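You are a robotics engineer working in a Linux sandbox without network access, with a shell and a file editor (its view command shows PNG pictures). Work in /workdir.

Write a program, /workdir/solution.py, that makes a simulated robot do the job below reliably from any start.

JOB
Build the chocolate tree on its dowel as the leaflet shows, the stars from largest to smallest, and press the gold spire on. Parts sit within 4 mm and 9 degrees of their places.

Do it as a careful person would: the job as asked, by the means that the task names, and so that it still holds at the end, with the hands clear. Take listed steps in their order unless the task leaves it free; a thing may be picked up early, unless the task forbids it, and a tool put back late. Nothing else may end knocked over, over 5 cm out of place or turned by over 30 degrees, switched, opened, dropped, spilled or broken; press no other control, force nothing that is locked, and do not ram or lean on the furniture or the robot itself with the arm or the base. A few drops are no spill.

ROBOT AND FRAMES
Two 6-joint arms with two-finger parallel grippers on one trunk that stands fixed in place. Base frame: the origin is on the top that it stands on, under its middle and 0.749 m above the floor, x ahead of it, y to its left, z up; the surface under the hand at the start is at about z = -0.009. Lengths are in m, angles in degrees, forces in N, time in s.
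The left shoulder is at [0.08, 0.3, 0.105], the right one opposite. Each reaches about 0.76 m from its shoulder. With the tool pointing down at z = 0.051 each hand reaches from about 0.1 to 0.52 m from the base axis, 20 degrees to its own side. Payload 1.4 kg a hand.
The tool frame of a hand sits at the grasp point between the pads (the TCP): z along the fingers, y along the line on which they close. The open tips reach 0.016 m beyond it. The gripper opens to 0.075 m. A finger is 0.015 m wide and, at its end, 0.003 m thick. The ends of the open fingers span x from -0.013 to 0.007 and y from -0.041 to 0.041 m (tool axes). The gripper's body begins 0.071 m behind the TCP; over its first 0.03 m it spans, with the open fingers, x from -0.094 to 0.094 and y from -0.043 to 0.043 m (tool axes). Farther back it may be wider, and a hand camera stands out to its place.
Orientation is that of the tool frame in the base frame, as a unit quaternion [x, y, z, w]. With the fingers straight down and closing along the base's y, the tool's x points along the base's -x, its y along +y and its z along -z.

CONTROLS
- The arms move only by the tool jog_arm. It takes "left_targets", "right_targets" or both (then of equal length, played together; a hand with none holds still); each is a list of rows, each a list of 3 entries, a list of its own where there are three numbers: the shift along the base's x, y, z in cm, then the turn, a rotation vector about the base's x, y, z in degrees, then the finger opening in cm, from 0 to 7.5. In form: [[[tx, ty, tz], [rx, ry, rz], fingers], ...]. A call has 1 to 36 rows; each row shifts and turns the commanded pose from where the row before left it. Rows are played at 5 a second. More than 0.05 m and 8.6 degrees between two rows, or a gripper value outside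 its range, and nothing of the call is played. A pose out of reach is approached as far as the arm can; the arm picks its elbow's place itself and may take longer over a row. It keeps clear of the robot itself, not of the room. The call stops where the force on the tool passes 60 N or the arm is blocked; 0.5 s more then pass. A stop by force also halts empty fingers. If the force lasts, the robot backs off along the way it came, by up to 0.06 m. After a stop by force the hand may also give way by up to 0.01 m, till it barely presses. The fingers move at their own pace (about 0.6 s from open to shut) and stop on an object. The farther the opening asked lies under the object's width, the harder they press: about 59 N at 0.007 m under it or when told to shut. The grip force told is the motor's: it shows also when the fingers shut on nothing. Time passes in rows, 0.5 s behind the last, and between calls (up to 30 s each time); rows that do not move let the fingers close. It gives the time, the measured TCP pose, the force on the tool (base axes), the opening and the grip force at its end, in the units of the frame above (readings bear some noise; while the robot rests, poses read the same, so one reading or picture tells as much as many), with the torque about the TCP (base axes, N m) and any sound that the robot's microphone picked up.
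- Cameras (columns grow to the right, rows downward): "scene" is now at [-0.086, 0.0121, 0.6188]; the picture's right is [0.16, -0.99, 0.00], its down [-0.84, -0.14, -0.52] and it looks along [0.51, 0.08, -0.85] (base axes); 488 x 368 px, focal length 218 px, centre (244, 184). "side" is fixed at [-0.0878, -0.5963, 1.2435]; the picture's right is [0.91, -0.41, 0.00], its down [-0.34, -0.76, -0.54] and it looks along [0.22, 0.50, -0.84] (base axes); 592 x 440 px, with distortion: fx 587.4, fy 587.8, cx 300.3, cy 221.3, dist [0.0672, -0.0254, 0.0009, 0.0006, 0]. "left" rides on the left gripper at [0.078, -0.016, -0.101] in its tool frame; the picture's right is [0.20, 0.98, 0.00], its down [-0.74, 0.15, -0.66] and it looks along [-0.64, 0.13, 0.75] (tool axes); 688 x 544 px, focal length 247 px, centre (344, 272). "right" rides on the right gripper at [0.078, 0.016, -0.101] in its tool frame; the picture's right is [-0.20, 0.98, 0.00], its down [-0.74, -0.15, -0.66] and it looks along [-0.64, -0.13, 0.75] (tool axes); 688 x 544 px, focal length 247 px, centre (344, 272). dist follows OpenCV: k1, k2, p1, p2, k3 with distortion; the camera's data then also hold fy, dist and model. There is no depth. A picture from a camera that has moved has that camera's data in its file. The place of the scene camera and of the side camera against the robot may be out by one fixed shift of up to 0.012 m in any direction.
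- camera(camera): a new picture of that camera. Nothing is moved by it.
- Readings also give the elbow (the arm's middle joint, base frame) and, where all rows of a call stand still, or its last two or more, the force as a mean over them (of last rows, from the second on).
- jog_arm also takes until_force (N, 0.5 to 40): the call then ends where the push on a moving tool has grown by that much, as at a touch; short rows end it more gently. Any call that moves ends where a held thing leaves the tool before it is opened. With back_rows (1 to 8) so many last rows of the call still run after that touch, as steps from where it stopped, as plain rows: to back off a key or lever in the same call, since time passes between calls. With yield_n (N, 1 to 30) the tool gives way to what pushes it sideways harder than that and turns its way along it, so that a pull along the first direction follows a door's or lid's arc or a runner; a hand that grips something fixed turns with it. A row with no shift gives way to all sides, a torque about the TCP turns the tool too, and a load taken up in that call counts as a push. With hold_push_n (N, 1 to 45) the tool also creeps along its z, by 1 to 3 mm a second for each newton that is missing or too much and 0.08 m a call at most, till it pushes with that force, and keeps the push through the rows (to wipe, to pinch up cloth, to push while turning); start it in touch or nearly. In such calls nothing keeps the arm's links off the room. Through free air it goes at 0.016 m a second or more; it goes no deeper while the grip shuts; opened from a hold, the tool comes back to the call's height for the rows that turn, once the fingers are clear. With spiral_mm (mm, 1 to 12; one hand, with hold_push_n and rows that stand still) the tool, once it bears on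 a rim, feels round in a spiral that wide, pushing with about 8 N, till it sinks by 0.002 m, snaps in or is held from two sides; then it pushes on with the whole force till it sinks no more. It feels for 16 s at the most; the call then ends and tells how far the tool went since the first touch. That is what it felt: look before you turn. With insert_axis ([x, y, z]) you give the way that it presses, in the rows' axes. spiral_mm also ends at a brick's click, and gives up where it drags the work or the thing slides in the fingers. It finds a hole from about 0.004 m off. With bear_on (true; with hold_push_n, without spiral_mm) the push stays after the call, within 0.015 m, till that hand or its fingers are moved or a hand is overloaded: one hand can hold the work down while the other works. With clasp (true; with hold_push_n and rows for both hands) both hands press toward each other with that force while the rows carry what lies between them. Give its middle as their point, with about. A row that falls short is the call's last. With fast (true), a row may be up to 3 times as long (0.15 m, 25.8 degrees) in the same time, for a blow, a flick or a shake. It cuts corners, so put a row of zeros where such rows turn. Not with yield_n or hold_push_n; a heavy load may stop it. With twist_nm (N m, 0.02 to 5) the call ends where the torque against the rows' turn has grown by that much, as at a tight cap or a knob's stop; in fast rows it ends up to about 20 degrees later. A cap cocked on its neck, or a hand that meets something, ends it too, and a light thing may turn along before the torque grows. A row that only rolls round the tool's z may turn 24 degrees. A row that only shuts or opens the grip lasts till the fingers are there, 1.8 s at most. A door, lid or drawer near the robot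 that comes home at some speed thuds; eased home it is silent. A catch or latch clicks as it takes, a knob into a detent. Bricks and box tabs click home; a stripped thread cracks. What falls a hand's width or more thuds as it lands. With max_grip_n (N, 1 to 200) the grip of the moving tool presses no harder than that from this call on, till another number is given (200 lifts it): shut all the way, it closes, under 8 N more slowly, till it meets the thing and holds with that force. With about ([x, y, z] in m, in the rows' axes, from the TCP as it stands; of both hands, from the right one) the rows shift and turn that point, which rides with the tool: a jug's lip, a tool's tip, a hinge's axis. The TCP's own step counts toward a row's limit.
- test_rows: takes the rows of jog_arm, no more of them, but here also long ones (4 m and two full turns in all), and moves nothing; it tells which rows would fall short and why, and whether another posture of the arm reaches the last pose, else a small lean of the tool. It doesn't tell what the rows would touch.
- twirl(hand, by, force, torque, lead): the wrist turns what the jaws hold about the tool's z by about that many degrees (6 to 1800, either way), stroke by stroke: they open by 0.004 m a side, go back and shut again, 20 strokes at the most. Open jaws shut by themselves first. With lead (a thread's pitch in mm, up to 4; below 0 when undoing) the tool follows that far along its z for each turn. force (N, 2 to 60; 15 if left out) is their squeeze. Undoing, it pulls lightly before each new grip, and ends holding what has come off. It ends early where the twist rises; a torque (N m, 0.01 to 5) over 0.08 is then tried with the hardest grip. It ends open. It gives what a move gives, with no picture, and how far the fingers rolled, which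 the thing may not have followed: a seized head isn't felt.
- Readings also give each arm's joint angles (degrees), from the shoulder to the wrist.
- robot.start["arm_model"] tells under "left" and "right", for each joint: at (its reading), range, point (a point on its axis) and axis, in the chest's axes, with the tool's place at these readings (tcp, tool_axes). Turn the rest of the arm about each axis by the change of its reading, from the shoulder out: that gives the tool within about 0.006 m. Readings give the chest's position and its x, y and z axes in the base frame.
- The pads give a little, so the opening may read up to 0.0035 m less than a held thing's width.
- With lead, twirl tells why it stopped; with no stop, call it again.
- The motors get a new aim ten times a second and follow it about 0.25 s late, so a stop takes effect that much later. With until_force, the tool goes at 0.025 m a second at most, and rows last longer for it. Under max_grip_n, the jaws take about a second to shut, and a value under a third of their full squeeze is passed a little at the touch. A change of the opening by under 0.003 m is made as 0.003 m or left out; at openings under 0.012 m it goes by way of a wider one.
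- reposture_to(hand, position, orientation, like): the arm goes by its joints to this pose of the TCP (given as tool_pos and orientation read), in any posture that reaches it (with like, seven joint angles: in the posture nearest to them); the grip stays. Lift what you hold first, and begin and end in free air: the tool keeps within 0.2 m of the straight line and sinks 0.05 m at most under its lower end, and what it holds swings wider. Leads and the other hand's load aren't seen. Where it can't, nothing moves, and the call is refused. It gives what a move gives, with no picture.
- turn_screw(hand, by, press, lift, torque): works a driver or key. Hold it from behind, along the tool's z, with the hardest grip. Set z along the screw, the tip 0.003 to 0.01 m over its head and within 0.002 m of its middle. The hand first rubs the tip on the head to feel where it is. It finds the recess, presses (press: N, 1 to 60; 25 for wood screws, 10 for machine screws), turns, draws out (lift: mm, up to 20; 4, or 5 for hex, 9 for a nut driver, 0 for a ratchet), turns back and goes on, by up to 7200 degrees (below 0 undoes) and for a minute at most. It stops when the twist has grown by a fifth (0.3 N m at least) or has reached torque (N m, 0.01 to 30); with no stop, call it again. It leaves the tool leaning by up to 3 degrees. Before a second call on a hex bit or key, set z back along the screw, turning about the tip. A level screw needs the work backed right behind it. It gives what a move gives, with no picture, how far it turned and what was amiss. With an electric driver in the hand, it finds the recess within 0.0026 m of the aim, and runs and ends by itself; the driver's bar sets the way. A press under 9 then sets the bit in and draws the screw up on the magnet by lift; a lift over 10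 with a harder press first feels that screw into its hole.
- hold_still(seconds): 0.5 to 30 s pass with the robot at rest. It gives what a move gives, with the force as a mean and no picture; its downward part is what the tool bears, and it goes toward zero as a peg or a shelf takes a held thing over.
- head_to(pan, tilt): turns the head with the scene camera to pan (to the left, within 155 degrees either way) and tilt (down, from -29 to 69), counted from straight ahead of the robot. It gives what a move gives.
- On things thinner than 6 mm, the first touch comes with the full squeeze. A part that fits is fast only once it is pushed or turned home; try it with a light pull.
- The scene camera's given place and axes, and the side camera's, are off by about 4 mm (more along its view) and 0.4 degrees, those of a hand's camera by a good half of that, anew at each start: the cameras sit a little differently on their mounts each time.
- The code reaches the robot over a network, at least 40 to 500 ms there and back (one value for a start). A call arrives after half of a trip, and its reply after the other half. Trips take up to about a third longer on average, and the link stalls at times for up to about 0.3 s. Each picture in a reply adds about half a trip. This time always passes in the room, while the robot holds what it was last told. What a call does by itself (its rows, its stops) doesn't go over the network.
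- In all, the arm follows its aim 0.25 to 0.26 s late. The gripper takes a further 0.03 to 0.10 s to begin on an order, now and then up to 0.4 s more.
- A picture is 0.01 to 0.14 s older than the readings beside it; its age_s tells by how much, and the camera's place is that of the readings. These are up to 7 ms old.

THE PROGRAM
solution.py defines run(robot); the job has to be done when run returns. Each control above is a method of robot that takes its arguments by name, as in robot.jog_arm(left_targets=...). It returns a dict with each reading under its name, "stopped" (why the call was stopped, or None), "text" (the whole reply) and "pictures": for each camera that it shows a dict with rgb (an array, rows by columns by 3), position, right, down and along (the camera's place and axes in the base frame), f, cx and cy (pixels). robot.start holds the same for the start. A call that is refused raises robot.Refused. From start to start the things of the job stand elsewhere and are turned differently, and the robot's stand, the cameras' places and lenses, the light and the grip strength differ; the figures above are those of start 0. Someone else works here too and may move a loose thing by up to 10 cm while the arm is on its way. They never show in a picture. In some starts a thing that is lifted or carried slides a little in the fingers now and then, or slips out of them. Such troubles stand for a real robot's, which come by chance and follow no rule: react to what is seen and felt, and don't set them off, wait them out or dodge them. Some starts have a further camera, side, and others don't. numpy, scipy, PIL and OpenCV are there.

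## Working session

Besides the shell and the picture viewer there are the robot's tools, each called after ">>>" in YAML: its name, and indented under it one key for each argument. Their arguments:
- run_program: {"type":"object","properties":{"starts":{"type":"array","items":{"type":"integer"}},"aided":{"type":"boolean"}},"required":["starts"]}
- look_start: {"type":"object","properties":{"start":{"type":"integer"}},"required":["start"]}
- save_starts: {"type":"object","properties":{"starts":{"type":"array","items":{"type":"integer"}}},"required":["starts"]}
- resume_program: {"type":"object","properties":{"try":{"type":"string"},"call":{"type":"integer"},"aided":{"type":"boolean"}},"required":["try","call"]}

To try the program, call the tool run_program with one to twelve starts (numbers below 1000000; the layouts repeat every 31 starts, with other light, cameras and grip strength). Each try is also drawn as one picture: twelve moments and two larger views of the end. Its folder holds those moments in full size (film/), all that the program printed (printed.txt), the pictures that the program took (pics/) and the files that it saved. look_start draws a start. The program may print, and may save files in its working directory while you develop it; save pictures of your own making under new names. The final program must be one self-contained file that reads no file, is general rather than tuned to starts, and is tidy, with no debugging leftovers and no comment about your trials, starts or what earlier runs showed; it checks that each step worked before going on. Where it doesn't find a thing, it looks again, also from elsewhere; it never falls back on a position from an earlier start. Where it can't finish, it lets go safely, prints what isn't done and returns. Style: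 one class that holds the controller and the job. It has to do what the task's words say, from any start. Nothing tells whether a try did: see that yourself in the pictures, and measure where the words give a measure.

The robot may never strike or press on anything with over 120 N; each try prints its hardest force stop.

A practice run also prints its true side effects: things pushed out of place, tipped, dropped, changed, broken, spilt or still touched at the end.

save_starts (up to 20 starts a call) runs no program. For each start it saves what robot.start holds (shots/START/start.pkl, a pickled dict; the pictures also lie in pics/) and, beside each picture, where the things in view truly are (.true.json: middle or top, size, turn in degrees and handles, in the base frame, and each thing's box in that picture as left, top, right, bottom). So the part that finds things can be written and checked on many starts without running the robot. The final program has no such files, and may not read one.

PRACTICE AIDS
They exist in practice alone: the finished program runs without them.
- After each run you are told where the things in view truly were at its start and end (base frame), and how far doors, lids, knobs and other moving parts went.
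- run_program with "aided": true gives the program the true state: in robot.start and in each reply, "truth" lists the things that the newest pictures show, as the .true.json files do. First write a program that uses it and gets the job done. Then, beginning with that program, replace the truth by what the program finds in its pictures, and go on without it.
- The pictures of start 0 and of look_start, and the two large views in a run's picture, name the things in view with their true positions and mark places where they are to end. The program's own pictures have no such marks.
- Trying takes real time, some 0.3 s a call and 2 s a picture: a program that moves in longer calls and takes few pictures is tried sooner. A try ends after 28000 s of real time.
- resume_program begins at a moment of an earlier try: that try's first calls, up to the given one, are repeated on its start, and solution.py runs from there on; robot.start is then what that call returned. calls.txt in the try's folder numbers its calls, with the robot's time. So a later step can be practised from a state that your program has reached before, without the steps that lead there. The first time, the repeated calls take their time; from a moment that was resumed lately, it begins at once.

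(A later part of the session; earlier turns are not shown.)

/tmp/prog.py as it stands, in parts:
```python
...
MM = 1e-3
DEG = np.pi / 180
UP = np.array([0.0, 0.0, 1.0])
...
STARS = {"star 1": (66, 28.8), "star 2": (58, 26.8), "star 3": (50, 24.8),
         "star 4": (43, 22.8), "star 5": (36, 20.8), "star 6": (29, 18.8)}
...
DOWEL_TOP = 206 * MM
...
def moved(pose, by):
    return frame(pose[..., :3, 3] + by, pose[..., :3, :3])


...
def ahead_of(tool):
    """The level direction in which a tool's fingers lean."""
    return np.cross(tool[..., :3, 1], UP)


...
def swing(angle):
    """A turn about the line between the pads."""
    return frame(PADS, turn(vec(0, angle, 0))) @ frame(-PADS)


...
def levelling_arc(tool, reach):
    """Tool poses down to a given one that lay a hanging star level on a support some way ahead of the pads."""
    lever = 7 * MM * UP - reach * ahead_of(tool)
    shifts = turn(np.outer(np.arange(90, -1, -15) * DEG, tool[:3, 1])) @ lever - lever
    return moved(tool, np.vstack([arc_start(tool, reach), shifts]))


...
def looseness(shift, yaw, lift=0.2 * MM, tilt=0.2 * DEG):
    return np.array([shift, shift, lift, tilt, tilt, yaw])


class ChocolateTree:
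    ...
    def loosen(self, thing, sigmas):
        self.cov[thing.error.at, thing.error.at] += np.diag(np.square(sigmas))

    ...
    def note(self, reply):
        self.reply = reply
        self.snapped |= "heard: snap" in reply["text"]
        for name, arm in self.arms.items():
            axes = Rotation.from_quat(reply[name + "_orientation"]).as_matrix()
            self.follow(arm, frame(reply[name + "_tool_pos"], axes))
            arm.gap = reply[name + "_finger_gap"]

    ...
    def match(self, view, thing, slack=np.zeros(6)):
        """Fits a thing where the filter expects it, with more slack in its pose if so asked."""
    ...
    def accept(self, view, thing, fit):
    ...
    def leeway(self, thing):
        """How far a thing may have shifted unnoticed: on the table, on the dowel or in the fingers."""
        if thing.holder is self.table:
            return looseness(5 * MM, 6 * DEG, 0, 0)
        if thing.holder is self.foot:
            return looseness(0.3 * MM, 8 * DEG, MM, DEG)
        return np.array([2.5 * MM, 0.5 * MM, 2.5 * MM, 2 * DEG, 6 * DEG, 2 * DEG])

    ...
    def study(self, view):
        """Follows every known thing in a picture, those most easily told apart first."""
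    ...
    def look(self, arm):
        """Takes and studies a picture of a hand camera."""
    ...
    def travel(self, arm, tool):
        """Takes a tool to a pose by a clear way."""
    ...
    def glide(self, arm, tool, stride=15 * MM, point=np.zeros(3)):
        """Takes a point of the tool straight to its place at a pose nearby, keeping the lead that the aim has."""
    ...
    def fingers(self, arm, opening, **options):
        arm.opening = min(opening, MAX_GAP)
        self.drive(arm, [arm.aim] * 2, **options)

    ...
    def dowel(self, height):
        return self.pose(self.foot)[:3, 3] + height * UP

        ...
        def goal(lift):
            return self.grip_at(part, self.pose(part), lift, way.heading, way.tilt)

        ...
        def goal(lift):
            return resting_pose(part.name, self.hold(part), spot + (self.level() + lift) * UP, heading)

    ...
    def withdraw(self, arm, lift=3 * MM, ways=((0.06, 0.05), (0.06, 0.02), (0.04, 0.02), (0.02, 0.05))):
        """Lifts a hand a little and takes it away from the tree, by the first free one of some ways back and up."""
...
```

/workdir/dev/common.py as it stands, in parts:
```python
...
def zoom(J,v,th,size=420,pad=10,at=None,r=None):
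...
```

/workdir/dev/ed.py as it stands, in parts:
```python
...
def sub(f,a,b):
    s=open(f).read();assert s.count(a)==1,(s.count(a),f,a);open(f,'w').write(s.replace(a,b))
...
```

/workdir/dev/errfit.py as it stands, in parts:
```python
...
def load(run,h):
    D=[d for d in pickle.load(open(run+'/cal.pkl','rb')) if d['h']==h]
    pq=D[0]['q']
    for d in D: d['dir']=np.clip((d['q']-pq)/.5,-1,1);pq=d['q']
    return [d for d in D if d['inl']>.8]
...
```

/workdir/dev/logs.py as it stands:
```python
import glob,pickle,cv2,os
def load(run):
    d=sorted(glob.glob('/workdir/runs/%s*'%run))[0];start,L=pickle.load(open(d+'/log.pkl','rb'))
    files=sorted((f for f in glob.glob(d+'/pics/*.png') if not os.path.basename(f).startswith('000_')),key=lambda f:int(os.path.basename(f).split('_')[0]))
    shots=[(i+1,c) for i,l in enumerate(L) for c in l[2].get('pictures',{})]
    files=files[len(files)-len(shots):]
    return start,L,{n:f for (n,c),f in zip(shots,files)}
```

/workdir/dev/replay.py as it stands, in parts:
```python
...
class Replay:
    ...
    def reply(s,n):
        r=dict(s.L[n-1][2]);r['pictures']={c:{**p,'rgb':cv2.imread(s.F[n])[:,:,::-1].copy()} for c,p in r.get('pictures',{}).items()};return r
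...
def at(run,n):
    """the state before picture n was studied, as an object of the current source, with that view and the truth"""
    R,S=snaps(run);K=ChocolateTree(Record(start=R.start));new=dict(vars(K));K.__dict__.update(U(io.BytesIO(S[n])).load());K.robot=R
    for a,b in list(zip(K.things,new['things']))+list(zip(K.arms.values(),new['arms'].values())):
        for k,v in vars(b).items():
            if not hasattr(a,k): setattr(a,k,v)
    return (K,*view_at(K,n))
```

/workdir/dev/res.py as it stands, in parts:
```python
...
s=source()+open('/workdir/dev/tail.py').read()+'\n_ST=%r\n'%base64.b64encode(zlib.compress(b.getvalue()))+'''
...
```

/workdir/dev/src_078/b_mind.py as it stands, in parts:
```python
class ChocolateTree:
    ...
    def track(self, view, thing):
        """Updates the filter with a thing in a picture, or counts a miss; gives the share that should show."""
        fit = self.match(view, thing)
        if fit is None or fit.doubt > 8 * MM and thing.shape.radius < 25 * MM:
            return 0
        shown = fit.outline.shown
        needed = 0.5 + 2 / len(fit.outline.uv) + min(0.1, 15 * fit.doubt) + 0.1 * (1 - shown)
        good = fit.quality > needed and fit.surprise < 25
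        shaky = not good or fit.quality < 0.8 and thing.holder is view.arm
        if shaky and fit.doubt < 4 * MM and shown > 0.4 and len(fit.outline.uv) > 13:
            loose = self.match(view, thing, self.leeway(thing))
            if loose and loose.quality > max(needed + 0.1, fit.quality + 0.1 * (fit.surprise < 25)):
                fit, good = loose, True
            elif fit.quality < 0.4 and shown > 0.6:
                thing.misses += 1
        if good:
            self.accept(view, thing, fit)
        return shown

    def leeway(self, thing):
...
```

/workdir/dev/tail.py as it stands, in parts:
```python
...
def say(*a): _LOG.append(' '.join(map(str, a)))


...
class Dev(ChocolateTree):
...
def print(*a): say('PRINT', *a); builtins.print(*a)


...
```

```bash
cd /workdir && sed -n 326,347p runs/079_start301/calls.txt | tr '\n' ';'; echo; cat dev/res.py; cat dev/ed.py; ls dev/*.py | tr '\n' ' '
```

```text
326 383.3 s jog_arm;327 383.4 s camera;328 384.0 s test_rows;329 391.8 s jog_arm;330 391.9 s camera;331 394.7 s jog_arm;332 395.9 s jog_arm;333 397.3 s jog_arm;334 398.7 s jog_arm;335 400.1 s jog_arm;336 401.5 s jog_arm;337 402.9 s jog_arm;338 403.0 s camera;339 404.9 s jog_arm;340 405.6 s jog_arm;341 406.4 s jog_arm;342 406.5 s camera;343 408.1 s jog_arm;344 408.9 s jog_arm;345 409.7 s jog_arm;346 409.8 s camera;347 410.3 s camera;
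"""res.py RUN CALL [EXP]: a solution that goes on from the state of RUN after CALL."""
import sys,base64,zlib;sys.path.insert(0,'/workdir/dev')
from replay import *
K=replay(sys.argv[1],int(sys.argv[2])+1)
class P(pickle.Pickler):
    def persistent_id(s,o): return next((n for n,v in SHAPES.items() if v is o),None) if type(o) is Record else None
b=io.BytesIO();P(b).dump({k:v for k,v in vars(K).items() if k not in('robot','reply','spots','stand','plates')})
s=source()+open('/workdir/dev/tail.py').read()+'\n_ST=%r\n'%base64.b64encode(zlib.compress(b.getvalue()))+'''
import base64
class _U(_pk.Unpickler):
    def persistent_load(s,n): return SHAPES[n]
_init=ChocolateTree.__init__
def _new(s,robot):
    robot.start['pictures']={c:robot.r.camera(camera=c)['pictures'][c] for c in ('left','right')};_init(s,robot);new=dict(vars(s));s.__dict__.update(_U(_io.BytesIO(_zl.decompress(base64.b64decode(_ST)))).load())
    for a,b in list(zip(s.things,new['things']))+list(zip(s.arms.values(),new['arms'].values())):
        for k,v in vars(b).items():
            if not hasattr(a,k): setattr(a,k,v)
    s.note(robot.start)
Dev.__init__=_new;Dev.get_bearings=lambda s:None
'''+(open(sys.argv[3]).read() if len(sys.argv)>3 else '')
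open('/workdir/solution.py','w').write(s)
A,B,C,D,E=['/workdir/src/'+n for n in('a_head.py','b_mind.py','c_move.py','d_plan.py','e_job.py')]
def sub(f,a,b):
    s=open(f).read();assert s.count(a)==1,(s.count(a),f,a);open(f,'w').write(s.replace(a,b))
def cut(f,a,b,new):
    s=open(f).read();assert s.count(a)==1,(s.count(a),a);i=s.index(a);j=s.index(b,i+len(a)) if b else len(s);open(f,'w').write(s[:i]+new+s[j:])
dev/band.py dev/base.py dev/bias.py dev/body.py dev/brief.py dev/calib.py dev/common.py dev/crop.py dev/dry.py dev/dry2.py dev/dry3.py dev/e1.py dev/e13.py dev/e14.py dev/e15.py dev/e16.py dev/e2.py dev/e3.py dev/e4.py dev/e5.py dev/e6.py dev/ed.py dev/errfit.py dev/errfit2.py dev/final_079.py dev/fing.py dev/fing2.py dev/first.py dev/gaps.py dev/gaps2.py dev/gl.py dev/ik.py dev/kin.py dev/lay.py dev/lead.py dev/logs.py dev/map.py dev/merits.py dev/mkexp.py dev/moves.py dev/near.py dev/plot.py dev/pr.py dev/pr2.py dev/pr3.py dev/recall.py dev/rect.py dev/replay.py dev/res.py dev/shape.py dev/sheet.py dev/slides.py dev/slips.py dev/sp.py dev/sp2.py dev/stiff.py dev/sw.py dev/t1.py dev/t19.py dev/t2.py dev/t29.py dev/t29b.py dev/t3.py dev/t39.py dev/t4.py dev/t5.py dev/t6.py dev/t7.py dev/t8.py dev/t9.py dev/tail.py dev/tall.py dev/tg.py dev/tg2.py dev/tint.py dev/tri.py dev/vis0.py dev/why.py dev/x1.py dev/x10.py dev/x11.py dev/x12.py dev/x2.py dev/x256.py dev/x257.py dev/x258.py dev/x259.py dev/x3.py dev/x4.py dev/x5.py dev/x6.py dev/x7.py dev/x8.py dev/x9.py dev/y1.py dev/y2.py dev/y3.py dev/y4.py dev/y5.py dev/y9.py dev/z1.py dev/z2.py dev/z3.py dev/z4.py dev/z5.py 
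```

```bash
cd /workdir/dev && python - <<'E'
from replay import *
ims=[]
for n in (344,350,356):
    K,v,tr=at('080_start301',n);s=v.arm.load
    K.study(v);print(n,K.state[s.error.at][:3]*1e3,K.state[s.error.at][3:]/DEG,id(s) in v.fits)
    ims.append(zoom(K,v,s,520,pad=25))
cv2.imwrite('/workdir/v/a.png',np.hstack(ims))
E
```

```text
344 [-5.716 -0.402 -4.005] [-4.482  3.915  0.205] True
350 [-5.744 -0.404 -4.068] [-4.493  3.918  0.209] False
356 [-7.966 -0.482 -5.712] [-4.395  3.204  0.338] True
```

View /workdir/v/a.png

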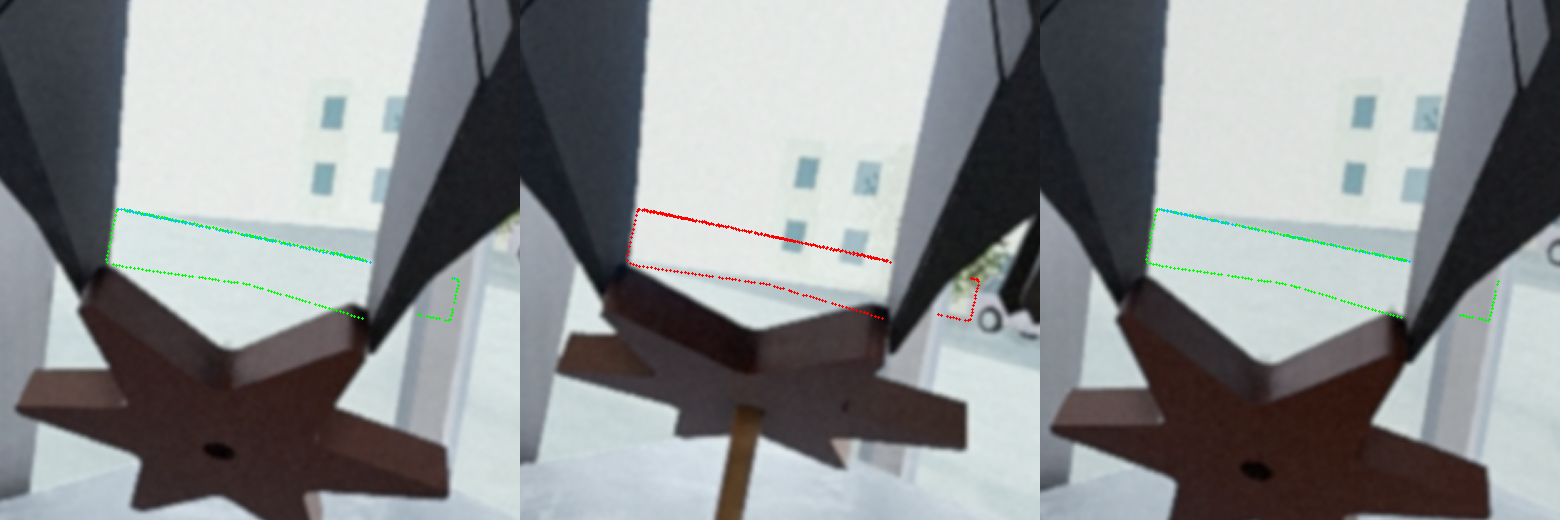

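```bash
cd /workdir/dev && cat > e17.py <<'E'
from ed import *
sub(B,'''        if good:
            self.accept(view, thing, fit)
        return shown
''','''        if good and thing.holder is view.arm and self.hanging_quality(view, thing) > fit.quality + 0.04:
            thing.misses += 2
        elif good:
            self.accept(view, thing, fit)
        return shown

    def hanging_quality(self, view, part):
        """How well a held star fits if it hangs; a level one is seen edge on, and may fit any line behind it."""
        level, fits = part.rest, []
        for angle in [35, 55, 75] * (part.name in STARS):
            part.rest = swing(angle * DEG) @ level
            fits.append(self.match(view, part, self.leeway(part)))
        part.rest = level
        return max((fit.quality for fit in fits if fit), default=0)
''')
E
python e17.py && cat > x301.py <<'E'
_gl=Dev.glide
def _g(s,arm,tool,*a,**k):
    _gl(s,arm,tool,*a,**k)
    if sys._getframe(1).f_code.co_name=='draw_on':
        s.robot.camera(camera=arm.name);t,f=s.tr(arm.load),s.tr(s.foot)
        say('   ARC',s.robot.n,'tilt',t['tilt'],'foot',np.array(f['centre'])*1e3,'star-tip',(np.subtract(t['centre'],f['centre'])-UP*.103)*1e3,s.reply[arm.name+'_contact_force'])
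Dev.glide=_g
_th=Dev.thread
def _t(s,arm):
    try: _th(s,arm)
    except RuntimeError as e: print(e)
    raise ValueError('end')
Dev.thread=_t
E
python res.py 080_start301 340 x301.py && sed -n 338,345p ../runs/080_start301/calls.txt
```

```text
338 377.3 s test_rows
339 379.3 s jog_arm
340 379.4 s camera
341 379.9 s test_rows
342 384.9 s jog_arm
343 389.9 s jog_arm
344 390.0 s camera
345 390.4 s test_rows
```

>>> resume_program:
  try: "080_start301"
  call: 340
  aided: true

```text
start 301: the program ran to its end; ended at 430 s after 45 calls; force stops 0; side effects: none; picture: runs/081_start301/film.png
truly, at the start (base frame, m): marble tree foot middle [0.382, 0.022, 0.095], turned -174.0 degrees; chocolate trunk middle [0.252, 0.269, 0.005], turned -28.0 degrees; chocolate star middle [0.512, -0.312, -0.002], turned -172.0 degrees; white chocolate ring middle [0.28, 0.162, -0.001], turned -9.0 degrees; chocolate star middle [0.385, 0.205, -0.002], turned 72.0 degrees; white chocolate ring middle [0.273, -0.19, -0.001], turned 112.0 degrees; chocolate star middle [0.288, 0.39, -0.002], turned 157.0 degrees; white chocolate ring middle [0.346, -0.269, -0.001], turned 16.0 degrees; chocolate star middle [0.431, -0.189, -0.002], turned 174.0 degrees; white chocolate ring middle [0.108, -0.109, -0.001], turned 145.0 degrees; chocolate star middle [0.079, 0.157, -0.002], turned -82.0 degrees; white chocolate ring middle [0.478, 0.318, -0.001], turned 86.0 degrees; chocolate star middle [0.396, -0.413, -0.002], turned 55.0 degrees; gold spire middle [0.159, 0.047, 0.006], turned -143.0 degrees; chocolate tree leaflet middle [0.611, 0.385, 0.125], turned -86.0 degrees
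truly, at the end (base frame, m): marble tree foot middle [0.382, 0.025, 0.095], turned -174.0 degrees; chocolate trunk middle [0.382, 0.026, 0.029], turned -63.0 degrees; chocolate star middle [0.382, 0.025, 0.048], turned -108.0 degrees; white chocolate ring middle [0.382, 0.026, 0.061], turned -43.0 degrees; chocolate star middle [0.382, 0.026, 0.074], turned 41.0 degrees; white chocolate ring middle [0.273, -0.19, -0.001], turned 112.0 degrees; chocolate star middle [0.284, 0.469, -0.002], turned 158.0 degrees; white chocolate ring middle [0.346, -0.269, -0.001], turned 16.0 degrees; chocolate star middle [0.431, -0.189, -0.002], turned 174.0 degrees; white chocolate ring middle [0.108, -0.109, -0.001], turned 145.0 degrees; chocolate star middle [0.079, 0.157, -0.002], turned -82.0 degrees; white chocolate ring middle [0.478, 0.318, -0.001], turned 86.0 degrees; chocolate star middle [0.396, -0.413, -0.002], turned 55.0 degrees; gold spire middle [0.159, 0.047, 0.006], turned -143.0 degrees; chocolate tree leaflet middle [0.611, 0.385, 0.125], turned -86.0 degrees
Traceback (most recent call last):
  File "solution.py", line 2246, in run
    J = Dev(spy); J.run()
                  ~~~~~^^
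  File "solution.py", line 2142, in run
    self.attempt(self.advance, tries)
    ~~~~~~~~~~~~^^^^^^^^^^^^^^^^^^^^^
  File "solution.py", line 2101, in attempt
    step(*arguments)
    ~~~~^^^^^^^^^^^^
  File "solution.py", line 2118, in advance
    self.add(ORDER[len(self.stack)])
    ~~~~~~~~^^^^^^^^^^^^^^^^^^^^^^^^
  File "solution.py", line 2083, in add
    self.thread(arm)
    ~~~~~~~~~~~^^^^^
  File "solution.py", line 2277, in _t
    raise ValueError('end')
ValueError: end

stack 4 snapped False calls 43 pics 12 clock 429.7 cpu 2
```

```bash
cd /workdir && cut -c1-220 runs/081*/dev.txt | head -50
```

```text
  look 4 l draw_on fits 4 known 15 | star 2 MISS [ -1.1 -19.1  37.8] tilt51 yaw0 | foot q0.98 n75 [-16.6  -1.7   1.7] tilt0 | off [ 62.5 -69.3  51.1] true [ 47. -52.  15.]
   ARC 6 tilt 51 foot [384.  25.  95.] star-tip [ 18. -27.  -1.] [3.7, -3.4, 1.8]
   ARC 8 tilt 50 foot [384.  25.  95.] star-tip [ 13. -18.   3.] [4.7, -3.4, 2.3]
   ARC 10 tilt 51 foot [384.  25.  95.] star-tip [  6. -11.   1.] [1.0, -1.2, 0.0]
   ARC 12 tilt 49 foot [383.  25.  95.] star-tip [ 5. -6.  1.] [3.1, -2.5, 2.9]
   ARC 14 tilt 45 foot [383.  25.  95.] star-tip [ 5. -6.  1.] [2.4, -1.8, 5.3]
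   ARC 16 tilt 22 foot [383.  25.  95.] star-tip [ 7. -9.  3.] [2.8, -4.0, 3.7]
   ARC 18 tilt 5 foot [383.  25.  95.] star-tip [ 6. -8.  6.] [0.5, 0.4, 0.4]
  look 19 l draw_on fits 8 known 15 | star 2 q0.67 n203 [-13.1  -4.8   1.3] tilt5 yaw-2 | foot q0.94 n179 [-15.8  -1.7   1.7] tilt0 | off [  8.4 -10.8  -0.3] true [ 6. -8. -0.]
   ARC 21 tilt 9 foot [378.  29.  95.] star-tip [ 1. -1. -5.] [3.3, -3.2, -0.6]
  look 25 l draw_on fits 8 known 15 | star 2 q0.85 n123 [-11.5  -5.8   2.7] tilt12 yaw-1 | foot q0.93 n171 [-11.8  -4.7   1.7] tilt0 | off [ 0.5 -0.3 -7.8] true [ 1.  0. -9.]
  look 43 l leave_on_dowel fits 7 known 15 | foot q0.87 n220 [-14.1  -2.3   1.7] tilt0 | star 2 q0.77 n216 [-14.3  -3.3   1.5] tilt0 yaw-1
Traceback (most recent call last):
  File "solution.py", line 2246, in run
    J = Dev(spy); J.run()
                  ~~~~~^^
  File "solution.py", line 2142, in run
    self.attempt(self.advance, tries)
    ~~~~~~~~~~~~^^^^^^^^^^^^^^^^^^^^^
  File "solution.py", line 2101, in attempt
    step(*arguments)
    ~~~~^^^^^^^^^^^^
  File "solution.py", line 2118, in advance
    self.add(ORDER[len(self.stack)])
    ~~~~~~~~^^^^^^^^^^^^^^^^^^^^^^^^
  File "solution.py", line 2083, in add
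    self.thread(arm)
    ~~~~~~~~~~~^^^^^
  File "solution.py", line 2277, in _t
    raise ValueError('end')
ValueError: end
```

```bash
cd /workdir && cat > solution.py <<'E'
import numpy as np
def run(robot):
    r=robot.camera(camera='left');T=r['truth']
    f=next(t for t in T if 'foot' in t['name']);s=max((t for t in T if 'star' in t['name']),key=lambda t:t['centre'][2])
    print('tilt',s['tilt'],'foot',f['centre'],f['tilt'],'star-tip',(np.subtract(s['centre'],f['centre'])-[0,0,.103])*1e3,robot.start['left_tool_pos'],robot.start['left_contact_force'],robot.start['left_gripper_force'],robot.start['left_finger_gap'])
    raise ValueError
E
```

```text
(no output)
```

>>> resume_program:
  try: "079_start301"
  call: 334
  aided: true

```text
start 301: the program crashed; ended at 399 s after 1 calls; force stops 0; side effects: tr star1 is still touched; picture: runs/082_start301/film.png
truly, at the start (base frame, m): marble tree foot middle [0.382, 0.022, 0.095], turned -174.0 degrees; chocolate trunk middle [0.252, 0.269, 0.005], turned -28.0 degrees; chocolate star middle [0.512, -0.312, -0.002], turned -172.0 degrees; white chocolate ring middle [0.28, 0.162, -0.001], turned -9.0 degrees; chocolate star middle [0.385, 0.205, -0.002], turned 72.0 degrees; white chocolate ring middle [0.273, -0.19, -0.001], turned 112.0 degrees; chocolate star middle [0.288, 0.39, -0.002], turned 157.0 degrees; white chocolate ring middle [0.346, -0.269, -0.001], turned 16.0 degrees; chocolate star middle [0.431, -0.189, -0.002], turned 174.0 degrees; white chocolate ring middle [0.108, -0.109, -0.001], turned 145.0 degrees; chocolate star middle [0.079, 0.157, -0.002], turned -82.0 degrees; white chocolate ring middle [0.478, 0.318, -0.001], turned 86.0 degrees; chocolate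 star middle [0.396, -0.413, -0.002], turned 55.0 degrees; gold spire middle [0.159, 0.047, 0.006], turned -143.0 degrees; chocolate tree leaflet middle [0.611, 0.385, 0.125], turned -86.0 degrees
truly, at the end (base frame, m): marble tree foot middle [0.31, 0.067, 0.095], turned -174.0 degrees; chocolate trunk middle [0.31, 0.067, 0.029], turned -39.0 degrees; chocolate star middle [0.31, 0.067, 0.048], turned -99.0 degrees; white chocolate ring middle [0.31, 0.067, 0.061], turned -7.0 degrees; chocolate star middle [0.32, 0.056, 0.192], turned 49.0 degrees; white chocolate ring middle [0.273, -0.19, -0.001], turned 112.0 degrees; chocolate star middle [0.288, 0.39, -0.002], turned 157.0 degrees; white chocolate ring middle [0.346, -0.269, -0.001], turned 16.0 degrees; chocolate star middle [0.431, -0.189, -0.002], turned 174.0 degrees; white chocolate ring middle [0.108, -0.109, -0.001], turned 145.0 degrees; chocolate star middle [0.079, 0.157, -0.002], turned -82.0 degrees; white chocolate ring middle [0.478, 0.318, -0.001], turned 86.0 degrees; chocolate star middle [0.396, -0.413, -0.002], turned 55.0 degrees; gold spire middle [0.159, 0.047, 0.006], turned -143.0 degrees
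tilt 56 foot [0.31, 0.067, 0.095] 0 star-tip [ 10. -11.  -6.] [0.3034, 0.0795, 0.2417] [3.5, -2.6, 2.0] 15.2 0.0603
Traceback (most recent call last):
  File "solution.py", line 6, in run
    raise ValueError
ValueError
```

>>> resume_program:
  try: "079_start301"
  call: 335
  aided: true

```text
start 301: the program crashed; ended at 400 s after 1 calls; force stops 0; side effects: tr star1 is still touched; picture: runs/083_start301/film.png
truly, at the start (base frame, m): marble tree foot middle [0.382, 0.022, 0.095], turned -174.0 degrees; chocolate trunk middle [0.252, 0.269, 0.005], turned -28.0 degrees; chocolate star middle [0.512, -0.312, -0.002], turned -172.0 degrees; white chocolate ring middle [0.28, 0.162, -0.001], turned -9.0 degrees; chocolate star middle [0.385, 0.205, -0.002], turned 72.0 degrees; white chocolate ring middle [0.273, -0.19, -0.001], turned 112.0 degrees; chocolate star middle [0.288, 0.39, -0.002], turned 157.0 degrees; white chocolate ring middle [0.346, -0.269, -0.001], turned 16.0 degrees; chocolate star middle [0.431, -0.189, -0.002], turned 174.0 degrees; white chocolate ring middle [0.108, -0.109, -0.001], turned 145.0 degrees; chocolate star middle [0.079, 0.157, -0.002], turned -82.0 degrees; white chocolate ring middle [0.478, 0.318, -0.001], turned 86.0 degrees; chocolate star middle [0.396, -0.413, -0.002], turned 55.0 degrees; gold spire middle [0.159, 0.047, 0.006], turned -143.0 degrees; chocolate tree leaflet middle [0.611, 0.385, 0.125], turned -86.0 degrees
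truly, at the end (base frame, m): marble tree foot middle [0.297, 0.078, 0.095], turned -174.0 degrees; chocolate trunk middle [0.296, 0.078, 0.029], turned -39.0 degrees; chocolate star middle [0.296, 0.078, 0.048], turned -99.0 degrees; white chocolate ring middle [0.297, 0.078, 0.061], turned -7.0 degrees; chocolate star middle [0.31, 0.064, 0.184], turned 49.0 degrees; white chocolate ring middle [0.273, -0.19, -0.001], turned 112.0 degrees; chocolate star middle [0.288, 0.39, -0.002], turned 157.0 degrees; white chocolate ring middle [0.346, -0.269, -0.001], turned 16.0 degrees; chocolate star middle [0.431, -0.189, -0.002], turned 174.0 degrees; white chocolate ring middle [0.108, -0.109, -0.001], turned 145.0 degrees; chocolate star middle [0.079, 0.157, -0.002], turned -82.0 degrees; white chocolate ring middle [0.478, 0.318, -0.001], turned 86.0 degrees; chocolate star middle [0.396, -0.413, -0.002], turned 55.0 degrees; gold spire middle [0.159, 0.047, 0.006], turned -143.0 degrees
tilt 57 foot [0.297, 0.078, 0.095] 0 star-tip [ 13. -14. -14.] [0.2943, 0.0866, 0.2341] [3.4, -3.1, 2.6] 15.2 0.0603
Traceback (most recent call last):
  File "solution.py", line 6, in run
    raise ValueError
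ValueError
```

>>> resume_program:
  try: "079_start301"
  call: 336
  aided: true

```text
start 301: the program crashed; ended at 402 s after 1 calls; force stops 0; side effects: tr star1 is still touched; picture: runs/084_start301/film.png
truly, at the start (base frame, m): marble tree foot middle [0.382, 0.022, 0.095], turned -174.0 degrees; chocolate trunk middle [0.252, 0.269, 0.005], turned -28.0 degrees; chocolate star middle [0.512, -0.312, -0.002], turned -172.0 degrees; white chocolate ring middle [0.28, 0.162, -0.001], turned -9.0 degrees; chocolate star middle [0.385, 0.205, -0.002], turned 72.0 degrees; white chocolate ring middle [0.273, -0.19, -0.001], turned 112.0 degrees; chocolate star middle [0.288, 0.39, -0.002], turned 157.0 degrees; white chocolate ring middle [0.346, -0.269, -0.001], turned 16.0 degrees; chocolate star middle [0.431, -0.189, -0.002], turned 174.0 degrees; white chocolate ring middle [0.108, -0.109, -0.001], turned 145.0 degrees; chocolate star middle [0.079, 0.157, -0.002], turned -82.0 degrees; white chocolate ring middle [0.478, 0.318, -0.001], turned 86.0 degrees; chocolate star middle [0.396, -0.413, -0.002], turned 55.0 degrees; gold spire middle [0.159, 0.047, 0.006], turned -143.0 degrees; chocolate tree leaflet middle [0.611, 0.385, 0.125], turned -86.0 degrees
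truly, at the end (base frame, m): marble tree foot middle [0.286, 0.087, 0.095], turned -174.0 degrees; chocolate trunk middle [0.285, 0.087, 0.029], turned -38.0 degrees; chocolate star middle [0.285, 0.087, 0.048], turned -99.0 degrees; white chocolate ring middle [0.285, 0.087, 0.061], turned -7.0 degrees; chocolate star middle [0.303, 0.069, 0.174], turned 49.0 degrees; white chocolate ring middle [0.273, -0.19, -0.001], turned 112.0 degrees; chocolate star middle [0.288, 0.39, -0.002], turned 157.0 degrees; white chocolate ring middle [0.346, -0.269, -0.001], turned 16.0 degrees; chocolate star middle [0.431, -0.189, -0.002], turned 174.0 degrees; white chocolate ring middle [0.108, -0.109, -0.001], turned 145.0 degrees; chocolate star middle [0.079, 0.157, -0.002], turned -82.0 degrees; white chocolate ring middle [0.478, 0.318, -0.001], turned 86.0 degrees; chocolate star middle [0.396, -0.413, -0.002], turned 55.0 degrees; gold spire middle [0.159, 0.047, 0.006], turned -143.0 degrees
tilt 57 foot [0.286, 0.087, 0.095] 0 star-tip [ 17. -18. -24.] [0.2867, 0.0911, 0.2243] [3.7, -1.8, 1.2] 15.2 0.0603
Traceback (most recent call last):
  File "solution.py", line 6, in run
    raise ValueError
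ValueError
```

```bash
cd /workdir/dev && cat > x302.py <<'E'
exec(open('/workdir/dev/x301.py').read()) if False else None
E
cat > x302.py <<'E'
def _probe(s,arm,tag):
    s.robot.camera(camera=arm.name);t,f=s.tr(arm.load),s.tr(s.foot)
    say('   ARC',tag,s.robot.n,'tilt',t['tilt'],'foot',np.array(f['centre'][:2])*1e3,'star-tip ahead %.0f up %.0f'%tuple(np.array([ahead_of(s.tool(arm)),UP])@(np.subtract(t['centre'],f['centre'])-UP*.103)*1e3),s.reply[arm.name+'_gripper_force'])
def _d(s,arm,goal):
    star=arm.load
    for short,grip in VARIANTS:
        tool=goal(DOWEL_TOP);planned=s.dowel(0)
        descent=levelling_arc(moved(tool,short*MM*ahead_of(tool)),0.866*star.shape.radius-short*MM)
        s.travel(arm,descent[0]);s.look(arm)
        if grip: s.fingers(arm,0,max_grip_n=grip)
        s.note(s.robot.hold_still(seconds=WAIT));_probe(s,arm,(short,grip))
        for k,tool in enumerate(moved(descent[1:],s.dowel(0)-planned)):
            s.glide(arm,tool,8*MM)
            if k: _probe(s,arm,k)
        s.loosen(s.foot,looseness(4*MM,DEG,0,0));s.look(arm);star.misses=3
        s.withdraw(arm,15*MM,star.shape.radius*np.array([(0,1.7)]))
        s.look(arm);star.misses=3
    raise SystemExit
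Dev.draw_on=_d
E
(echo "VARIANTS=[(9,0),(15,0),(-12,0),(9,8),(-12,8)];WAIT=10"; cat x302.py) > /tmp/x.py; python res.py 080_start301 340 /tmp/x.py
```

```text
(no output)
```

>>> resume_program:
  try: "080_start301"
  call: 340
  aided: true

```text
start 301: the program ran to its end; ended at 547 s after 115 calls; force stops 0; side effects: tr star1 is still touched; picture: runs/085_start301/film.png
truly, at the start (base frame, m): marble tree foot middle [0.382, 0.022, 0.095], turned -174.0 degrees; chocolate trunk middle [0.252, 0.269, 0.005], turned -28.0 degrees; chocolate star middle [0.512, -0.312, -0.002], turned -172.0 degrees; white chocolate ring middle [0.28, 0.162, -0.001], turned -9.0 degrees; chocolate star middle [0.385, 0.205, -0.002], turned 72.0 degrees; white chocolate ring middle [0.273, -0.19, -0.001], turned 112.0 degrees; chocolate star middle [0.288, 0.39, -0.002], turned 157.0 degrees; white chocolate ring middle [0.346, -0.269, -0.001], turned 16.0 degrees; chocolate star middle [0.431, -0.189, -0.002], turned 174.0 degrees; white chocolate ring middle [0.108, -0.109, -0.001], turned 145.0 degrees; chocolate star middle [0.079, 0.157, -0.002], turned -82.0 degrees; white chocolate ring middle [0.478, 0.318, -0.001], turned 86.0 degrees; chocolate star middle [0.396, -0.413, -0.002], turned 55.0 degrees; gold spire middle [0.159, 0.047, 0.006], turned -143.0 degrees; chocolate tree leaflet middle [0.611, 0.385, 0.125], turned -86.0 degrees
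truly, at the end (base frame, m): marble tree foot middle [0.337, 0.072, 0.095], turned -174.0 degrees; chocolate trunk middle [0.338, 0.072, 0.029], turned -63.0 degrees; chocolate star middle [0.338, 0.072, 0.048], turned -108.0 degrees; white chocolate ring middle [0.338, 0.073, 0.061], turned -44.0 degrees; chocolate star middle [0.344, 0.061, 0.273], turned 39.0 degrees; white chocolate ring middle [0.273, -0.19, -0.001], turned 112.0 degrees; chocolate star middle [0.284, 0.469, -0.002], turned 158.0 degrees; white chocolate ring middle [0.346, -0.269, -0.001], turned 16.0 degrees; chocolate star middle [0.431, -0.189, -0.002], turned 174.0 degrees; white chocolate ring middle [0.108, -0.109, -0.001], turned 145.0 degrees; chocolate star middle [0.079, 0.157, -0.002], turned -82.0 degrees; white chocolate ring middle [0.478, 0.318, -0.001], turned 86.0 degrees; chocolate star middle [0.396, -0.413, -0.002], turned 55.0 degrees; gold spire middle [0.159, 0.047, 0.006], turned -143.0 degrees
stack 3 snapped False calls 113 pics 50 clock 547.1 cpu 7
```

```bash
cd /workdir && grep -v '^  look' runs/085*/dev.txt | cut -c1-220 | head -60
```

```text
   ARC (9, 0) 6 tilt 51 foot [384.  25.] star-tip ahead 69 up 20 16.9
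   ARC 1 9 tilt 50 foot [384.  25.] star-tip ahead 22 up 3 17.1
   ARC 2 11 tilt 51 foot [384.  25.] star-tip ahead 13 up 2 17.0
   ARC 3 13 tilt 49 foot [383.  25.] star-tip ahead 7 up 1 17.2
   ARC 4 15 tilt 47 foot [384.  24.] star-tip ahead 4 up 0 17.0
   ARC 5 17 tilt 19 foot [386.  20.] star-tip ahead 1 up -1 17.1
   ARC 6 19 tilt 12 foot [386.  21.] star-tip ahead 1 up -3 16.7
   ARC (15, 0) 28 tilt 74 foot [377.  28.] star-tip ahead 62 up 3 16.0
   ARC 1 31 tilt 73 foot [377.  28.] star-tip ahead 16 up -11 15.9
   ARC 2 33 tilt 72 foot [377.  28.] star-tip ahead 12 up -10 15.7
   ARC 3 35 tilt 72 foot [370.  36.] star-tip ahead 14 up -15 15.8
   ARC 4 37 tilt 72 foot [362.  46.] star-tip ahead 16 up -23 15.8
   ARC 5 39 tilt 73 foot [357.  50.] star-tip ahead 17 up -31 16.3
   ARC 6 41 tilt 72 foot [357.  51.] star-tip ahead 17 up -38 15.8
   ARC (-12, 0) 50 tilt 75 foot [357.  51.] star-tip ahead 92 up 32 15.6
   ARC 1 53 tilt 74 foot [357.  51.] star-tip ahead 40 up 15 15.8
   ARC 2 55 tilt 74 foot [357.  51.] star-tip ahead 25 up 11 15.9
   ARC 3 57 tilt 74 foot [357.  51.] star-tip ahead 11 up 2 15.8
   ARC 4 59 tilt 72 foot [356.  51.] star-tip ahead 8 up -2 15.6
   ARC 5 61 tilt 67 foot [341.  69.] star-tip ahead 19 up -23 16.5
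   ARC 6 63 tilt 68 foot [338.  72.] star-tip ahead 20 up -39 16.3
   ARC (9, 8) 73 tilt 83 foot [338.  72.] star-tip ahead 113 up 8 7.5
   ARC 1 76 tilt 81 foot [338.  72.] star-tip ahead 68 up -6 7.4
   ARC 2 78 tilt 81 foot [338.  72.] star-tip ahead 57 up -8 7.4
   ARC 3 80 tilt 82 foot [338.  72.] star-tip ahead 48 up -14 7.9
   ARC 4 82 tilt 82 foot [338.  72.] star-tip ahead 40 up -21 7.6
   ARC 5 84 tilt 82 foot [338.  72.] star-tip ahead 34 up -30 8.0
   ARC 6 86 tilt 82 foot [338.  72.] star-tip ahead 31 up -40 7.9
   ARC (-12, 8) 96 tilt 89 foot [338.  72.] star-tip ahead 110 up 32 7.0
   ARC 1 99 tilt 88 foot [338.  72.] star-tip ahead 55 up 12 7.7
   ARC 2 101 tilt 88 foot [338.  72.] star-tip ahead 41 up 9 7.6
   ARC 3 103 tilt 88 foot [338.  72.] star-tip ahead 27 up 1 7.8
   ARC 4 105 tilt 88 foot [338.  72.] star-tip ahead 17 up -10 7.0
   ARC 5 107 tilt 84 foot [338.  72.] star-tip ahead 12 up -25 7.5
   ARC 6 109 tilt 78 foot [337.  72.] star-tip ahead 16 up -38 7.0
```

```bash
cd /workdir/dev && sed -i 's/^        s.look(arm);star.misses=3$/        s.look(arm);star.misses=3;s.foot.misses=1;s.glance(s.foot)/' x302.py && (echo "VARIANTS=[(9,0),(-12,0),(-15,0),(9,8),(15,8),(-12,8)];WAIT=3"; cat x302.py) > /tmp/x.py; python res.py 080_start301 340 /tmp/x.py
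```

```text
(no output)
```

>>> resume_program:
  try: "080_start301"
  call: 340
  aided: true

```text
start 301: the program ran to its end; ended at 1169 s after 660 calls; force stops 0; side effects: tr star1 was dropped, not set down; picture: runs/086_start301/film.png
truly, at the start (base frame, m): marble tree foot middle [0.382, 0.022, 0.095], turned -174.0 degrees; chocolate trunk middle [0.252, 0.269, 0.005], turned -28.0 degrees; chocolate star middle [0.512, -0.312, -0.002], turned -172.0 degrees; white chocolate ring middle [0.28, 0.162, -0.001], turned -9.0 degrees; chocolate star middle [0.385, 0.205, -0.002], turned 72.0 degrees; white chocolate ring middle [0.273, -0.19, -0.001], turned 112.0 degrees; chocolate star middle [0.288, 0.39, -0.002], turned 157.0 degrees; white chocolate ring middle [0.346, -0.269, -0.001], turned 16.0 degrees; chocolate star middle [0.431, -0.189, -0.002], turned 174.0 degrees; white chocolate ring middle [0.108, -0.109, -0.001], turned 145.0 degrees; chocolate star middle [0.079, 0.157, -0.002], turned -82.0 degrees; white chocolate ring middle [0.478, 0.318, -0.001], turned 86.0 degrees; chocolate star middle [0.396, -0.413, -0.002], turned 55.0 degrees; gold spire middle [0.159, 0.047, 0.006], turned -143.0 degrees; chocolate tree leaflet middle [0.611, 0.385, 0.125], turned -86.0 degrees
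truly, at the end (base frame, m): marble tree foot middle [0.231, 0.239, 0.095], turned -172.0 degrees; chocolate trunk middle [0.231, 0.239, 0.029], turned -98.0 degrees; chocolate star middle [0.232, 0.239, 0.048], turned -164.0 degrees; white chocolate ring middle [0.231, 0.239, 0.061], turned -74.0 degrees; chocolate star middle [0.251, -0.059, -0.002], turned -102.0 degrees; white chocolate ring middle [0.273, -0.19, -0.001], turned 112.0 degrees; chocolate star middle [0.284, 0.469, -0.002], turned 158.0 degrees; white chocolate ring middle [0.346, -0.269, -0.001], turned 16.0 degrees; chocolate star middle [0.431, -0.189, -0.002], turned 174.0 degrees; white chocolate ring middle [0.108, -0.109, -0.001], turned 145.0 degrees; chocolate star middle [0.079, 0.157, -0.002], turned -82.0 degrees; white chocolate ring middle [0.478, 0.318, -0.001], turned 86.0 degrees; chocolate star middle [0.396, -0.413, -0.002], turned 55.0 degrees; gold spire middle [0.159, 0.047, 0.006], turned -143.0 degrees
Trouble: the star 2 slipped out of the fingers.
Trouble: things have moved round the star 2.
Trouble: things have moved round the star 2.
Trouble: things have moved round the star 2.
Trouble: things have moved round the star 2.
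Trouble: things have moved round the star 2.
Trouble: the star 2 slipped out of the fingers.
Trouble: the star 2 slipped out of the fingers.
Trouble: the star 2 slipped out of the fingers.
Trouble: the left arm can't reach a pose.
Trouble: the star 2 isn't where it was.
Not done: these parts aren't on the tree: star 2, ring, star 3, ring, star 4, ring, star 5, ring, star 6, spire
stack 3 snapped False calls 658 pics 155 clock 1169.2 cpu 79
```

```bash
cd /workdir && grep -v '^  look' runs/086*/dev.txt | cut -c1-220 | head -60
```

```text
   ARC (9, 0) 6 tilt 51 foot [384.  25.] star-tip ahead 70 up 21 16.9
   ARC 1 9 tilt 50 foot [384.  25.] star-tip ahead 24 up 3 17.1
   ARC 2 11 tilt 50 foot [384.  25.] star-tip ahead 12 up 2 16.7
   ARC 3 13 tilt 49 foot [383.  25.] star-tip ahead 8 up 1 16.7
   ARC 4 15 tilt 46 foot [383.  25.] star-tip ahead 8 up 1 17.2
   ARC 5 17 tilt 36 foot [359.  50.] star-tip ahead 30 up -15 16.6
   ARC 6 19 tilt 36 foot [358.  51.] star-tip ahead 30 up -25 17.0
  glance 24 foot True [-16.9  17.1]
   ARC (-12, 0) 29 tilt 58 foot [358.  51.] star-tip ahead 68 up 35 16.4
   ARC 1 32 tilt 57 foot [358.  51.] star-tip ahead 14 up 21 16.5
   ARC 2 34 tilt 57 foot [358.  51.] star-tip ahead -2 up 18 16.3
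   ARC 3 36 tilt 52 foot [357.  52.] star-tip ahead -3 up 17 16.4
   ARC 4 38 tilt 45 foot [339.  69.] star-tip ahead 4 up 0 16.4
   ARC 5 40 tilt 35 foot [343.  66.] star-tip ahead 4 up 0 16.9
   ARC 6 42 tilt 11 foot [346.  62.] star-tip ahead 0 up -4 16.2
  glance 47 foot True [-0.3  0.3]
   ARC (-15, 0) 52 tilt 77 foot [341.  67.] star-tip ahead 54 up 34 16.0
   ARC 1 55 tilt 72 foot [341.  67.] star-tip ahead 4 up 20 16.4
   ARC 2 57 tilt 61 foot [341.  67.] star-tip ahead -1 up 21 17.2
   ARC 3 59 tilt 43 foot [341.  67.] star-tip ahead -7 up 18 16.7
   ARC 4 61 tilt 28 foot [341.  67.] star-tip ahead -13 up 16 16.5
   ARC 5 63 tilt 13 foot [341.  67.] star-tip ahead -16 up 11 16.0
   ARC 6 65 tilt 4 foot [341.  67.] star-tip ahead -16 up 7 15.6
  glance 70 foot True [ 0.1 -0.1]
   ! 72 stopped in row 10 (left hand): the held thing left the tool; the commanded pose is now the measured one ['heard: thud']
  FORGET 72 star 2
PRINT Trouble: the star 2 slipped out of the fingers.
PLAN 120 t490 star 2 right h107 a0 cost 4.0 relay [35.7 -4.6]
  grasp 137 True 60.7 9.3
  tight 147 60.3 17.4 18.943667570698533
PLAN 168 t548 star 2 right h19 a50 cost 0.7  [19.9 -7. ]
PRINT Trouble: things have moved round the star 2.
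PLAN 178 t567 star 2 right h19 a50 cost 0.7  [19.9 -7. ]
PRINT Trouble: things have moved round the star 2.
PLAN 187 t580 star 2 right h20 a50 cost 0.7  [19.9 -7. ]
PRINT Trouble: things have moved round the star 2.
PLAN 196 t593 star 2 right h20 a50 cost 0.7  [19.9 -7. ]
PRINT Trouble: things have moved round the star 2.
PLAN 205 t606 star 2 right h20 a50 cost 0.7  [19.9 -7. ]
PRINT Trouble: things have moved round the star 2.
PLAN 214 t619 star 2 right h20 a50 cost 0.7  [19.9 -7. ]
  grasp 231 True 60.7 10.9
  tight 241 60.3 17.1 18.943667570698533
   ! 249 stopped in row 21 (right hand): the held thing left the tool; the commanded pose is now the measured one []
  FORGET 249 star 2
PRINT Trouble: the star 2 slipped out of the fingers.
  glance 261 foot True [20.4 14.2]
PLAN 278 t722 star 2 left h280 a40 cost 0.1  [ 21.3 -10.5]
  grasp 290 True 60.7 11.3
  tight 300 60.3 15.9 18.943667570698533
   ARC (9, 0) 310 tilt 50 foot [367.  86.] star-tip ahead 68 up 20 16.9
   ARC 1 313 tilt 49 foot [367.  86.] star-tip ahead 26 up 5 17.0
   ARC 2 315 tilt 50 foot [367.  86.] star-tip ahead 15 up 2 16.8
   ARC 3 317 tilt 49 foot [367.  86.] star-tip ahead 9 up 1 16.7
   ARC 4 319 tilt 40 foot [367.  86.] star-tip ahead 12 up 1 17.0
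   ARC 5 321 tilt 44 foot [344. 119.] star-tip ahead 28 up -21 16.6
   ARC 6 323 tilt 45 foot [344. 119.] star-tip ahead 28 up -30 17.2
  glance 327 foot True [-22.9  31.6]
   ARC (-12, 0) 332 tilt 50 foot [344. 119.] star-tip ahead 70 up 39 16.6
   ARC 1 335 tilt 50 foot [344. 119.] star-tip ahead 21 up 26 17.1
```

```bash
cd /workdir && cat > dev/arc.py <<'E'
import sys,glob,re
for d in sorted(glob.glob('/workdir/runs/%s*'%sys.argv[1])):
  for l in open(d+'/dev.txt'):
    m=re.match(r'   ARC (\(.*\)|\S+) \d+ tilt (\d+) foot \[ *(\S+) +(\S+) *\] star-tip ahead (\S+) up (\S+) (\S+)',l)
    if m:
        f=complex(float(m[3]),float(m[4]))
        if m[1][0]=='(': f0=f;print('\n',m[1],m[7],'N',end=': ')
        print('%s°(%s,%s)f%.0f'%(m[2],m[5],m[6],abs(f-f0)),end=' ')
    elif l.startswith('PRINT'): print('\n',l.strip()[:70],end='')
E
python dev/arc.py 086
```

```text
 (9, 0) 16.9 N: 51°(70,21)f0 50°(24,3)f0 50°(12,2)f0 49°(8,1)f1 46°(8,1)f1 36°(30,-15)f35 36°(30,-25)f37 
 (-12, 0) 16.4 N: 58°(68,35)f0 57°(14,21)f0 57°(-2,18)f0 52°(-3,17)f1 45°(4,0)f26 35°(4,0)f21 11°(0,-4)f16 
 (-15, 0) 16.0 N: 77°(54,34)f0 72°(4,20)f0 61°(-1,21)f0 43°(-7,18)f0 28°(-13,16)f0 13°(-16,11)f0 4°(-16,7)f0 
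 PRINT Trouble: the star 2 slipped out of the fingers.
 PRINT Trouble: things have moved round the star 2.
 PRINT Trouble: things have moved round the star 2.
 PRINT Trouble: things have moved round the star 2.
 PRINT Trouble: things have moved round the star 2.
 PRINT Trouble: things have moved round the star 2.
 PRINT Trouble: the star 2 slipped out of the fingers.
 (9, 0) 16.9 N: 50°(68,20)f0 49°(26,5)f0 50°(15,2)f0 49°(9,1)f0 40°(12,1)f0 44°(28,-21)f40 45°(28,-30)f40 
 (-12, 0) 16.6 N: 50°(70,39)f0 50°(21,26)f0 50°(5,20)f0 48°(-4,16)f1 32°(-4,12)f4 17°(-7,10)f4 2°(-11,6)f4 
 PRINT Trouble: the star 2 slipped out of the fingers.
 (9, 0) 15.0 N: 120°(66,16)f0 121°(19,-2)f0 122°(11,-2)f0 122°(13,-5)f9 121°(20,-17)f29 121°(24,-26)f41 121°(23,-36)f41 
 (-12, 0) 17.1 N: 110°(60,35)f0 111°(7,16)f0 118°(1,17)f1 125°(4,9)f16 127°(6,1)f27 157°(2,1)f18 171°(0,-4)f17 
 (-15, 0) 17.1 N: 100°(49,37)f0 106°(5,19)f0 120°(-1,19)f0 137°(-5,16)f0 153°(-11,15)f0 166°(-12,11)f0 173°(-20,6)f0 
 PRINT Trouble: the star 2 slipped out of the fingers.
 (9, 0) 16.4 N: 118°(64,13)f0 118°(21,-2)f0 119°(12,-4)f1 119°(15,-9)f13 118°(19,-18)f28 117°(23,-28)f40 118°(22,-38)f41 
 (-12, 0) 16.6 N: 116°(71,35)f0 113°(11,17)f0 118°(1,14)f0 127°(4,9)f11 134°(11,1)f25 132°(25,-15)f52 133°(26,-33)f57 
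 (-15, 0) 16.3 N: 101°(54,34)f0 105°(5,18)f1 
 PRINT Trouble: the left arm can't reach a pose.
 PRINT Trouble: the star 2 isn't where it was.
 PRINT Not done: these parts aren't on the tree: star 2, ring, star 3, 
```

```bash
cd /workdir/dev && python - <<'E'
import pickle,numpy as np,cv2,glob
np.set_printoptions(precision=1,suppress=True)
st,L=pickle.load(open('/workdir/runs/086_start301/log.pkl','rb'))
p0=None
for n,(name,k,r) in enumerate(L,1):
    if name=='jog_arm' and (7<=n<=19 or 53<=n<=65):
        p=np.array(r['left_tool_pos'])*1e3
        cmd=np.sum([row[0] for row in k['left_targets']],0)*10
        print(n,'cmd',cmd,'moved',p-p0 if p0 is not None else '',r['left_contact_force'],r['left_moment'],r['left_finger_gap']);p0=p
    if name=='camera' and 7<=n<=19:
        f=[t for t in r['truth'] if 'foot' in t['name']][0];print('      ',f['centre'],f['tilt'])
F=sorted(glob.glob('/workdir/runs/086_start301/pics/*_left.png'),key=lambda f:int(f.split('/')[-1].split('_')[0]))
print([f.split('/')[-1] for f in F[:12]])
E
```

```text
7 cmd [-24.2  26.5 -17.7] moved  [3.9, -5.1, 1.7] [0.08, 0.06, 0.05] 0.0603
8 cmd [-5.6  7.9  3.7] moved [-4.5  7.8  3.4] [4.2, -3.5, 1.7] [0.14, 0.11, 0.04] 0.0603
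       [0.384, 0.025, 0.095] 0
10 cmd [-8.   7.7 -2.3] moved [-8.6  7.6 -1.8] [2.9, -2.6, 1.3] [0.11, 0.07, 0.09] 0.0603
       [0.384, 0.025, 0.095] 0
12 cmd [-6.2  7.3 -5.9] moved [-3.   5.3 -2. ] [3.7, -2.6, 3.4] [0.11, 0.1, 0.04] 0.0603
       [0.383, 0.025, 0.095] 0
14 cmd [ -8.    7.3 -10.9] moved [-2.1  1.8 -2.8] [0.0, 0.3, 0.9] [-0.07, -0.08, 0.05] 0.0603
       [0.383, 0.025, 0.095] 0
16 cmd [ -7.3   7.6 -14.7] moved [-12.6  11.3 -20.8] [1.5, -3.0, -0.2] [-0.06, 0.05, 0.0] 0.0603
       [0.359, 0.05, 0.095] 0
18 cmd [ 0.7  0.5 -7. ] moved [-1.2  1.9 -9.1] [3.7, -3.9, 1.4] [0.06, 0.09, 0.02] 0.0603
       [0.358, 0.051, 0.095] 0
53 cmd [-25.4  29.2 -14.4] moved [-5.7  4.4 60.6] [3.8, -3.9, 1.5] [0.03, 0.06, 0.04] 0.0599
54 cmd [-12.8  14.7  -1.3] moved [-11.7  12.   -0.2] [3.7, -4.2, 3.2] [0.08, 0.07, 0.1] 0.0599
56 cmd [-12.   14.6  -6.1] moved [-8.6 11.1 -2.7] [4.2, -4.0, 1.7] [-0.06, -0.08, 0.02] 0.0599
58 cmd [-13.4  14.1 -12.3] moved [-12.9  13.7 -11.5] [3.6, -2.8, 2.2] [-0.05, 0.02, 0.01] 0.0599
60 cmd [ -8.4   9.  -13.2] moved [ -8.5  11.  -12.5] [2.3, -2.5, 3.5] [0.02, 0.02, 0.09] 0.0599
62 cmd [ -5.5   3.8 -15.8] moved [ -6.9   5.6 -16.6] [2.5, -2.3, 2.8] [0.05, 0.02, 0.07] 0.0596
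64 cmd [ -1.4   1.  -15.9] moved [ -0.9   0.1 -15.6] [-1.8, 0.4, -0.9] [-0.03, -0.07, 0.01] 0.0596
['379_left.png', '380_left.png', '385_left.png', '387_left.png', '390_left.png', '393_left.png', '395_left.png', '397_left.png', '399_left.png', '401_left.png', '402_left.png', '405_left.png']
```

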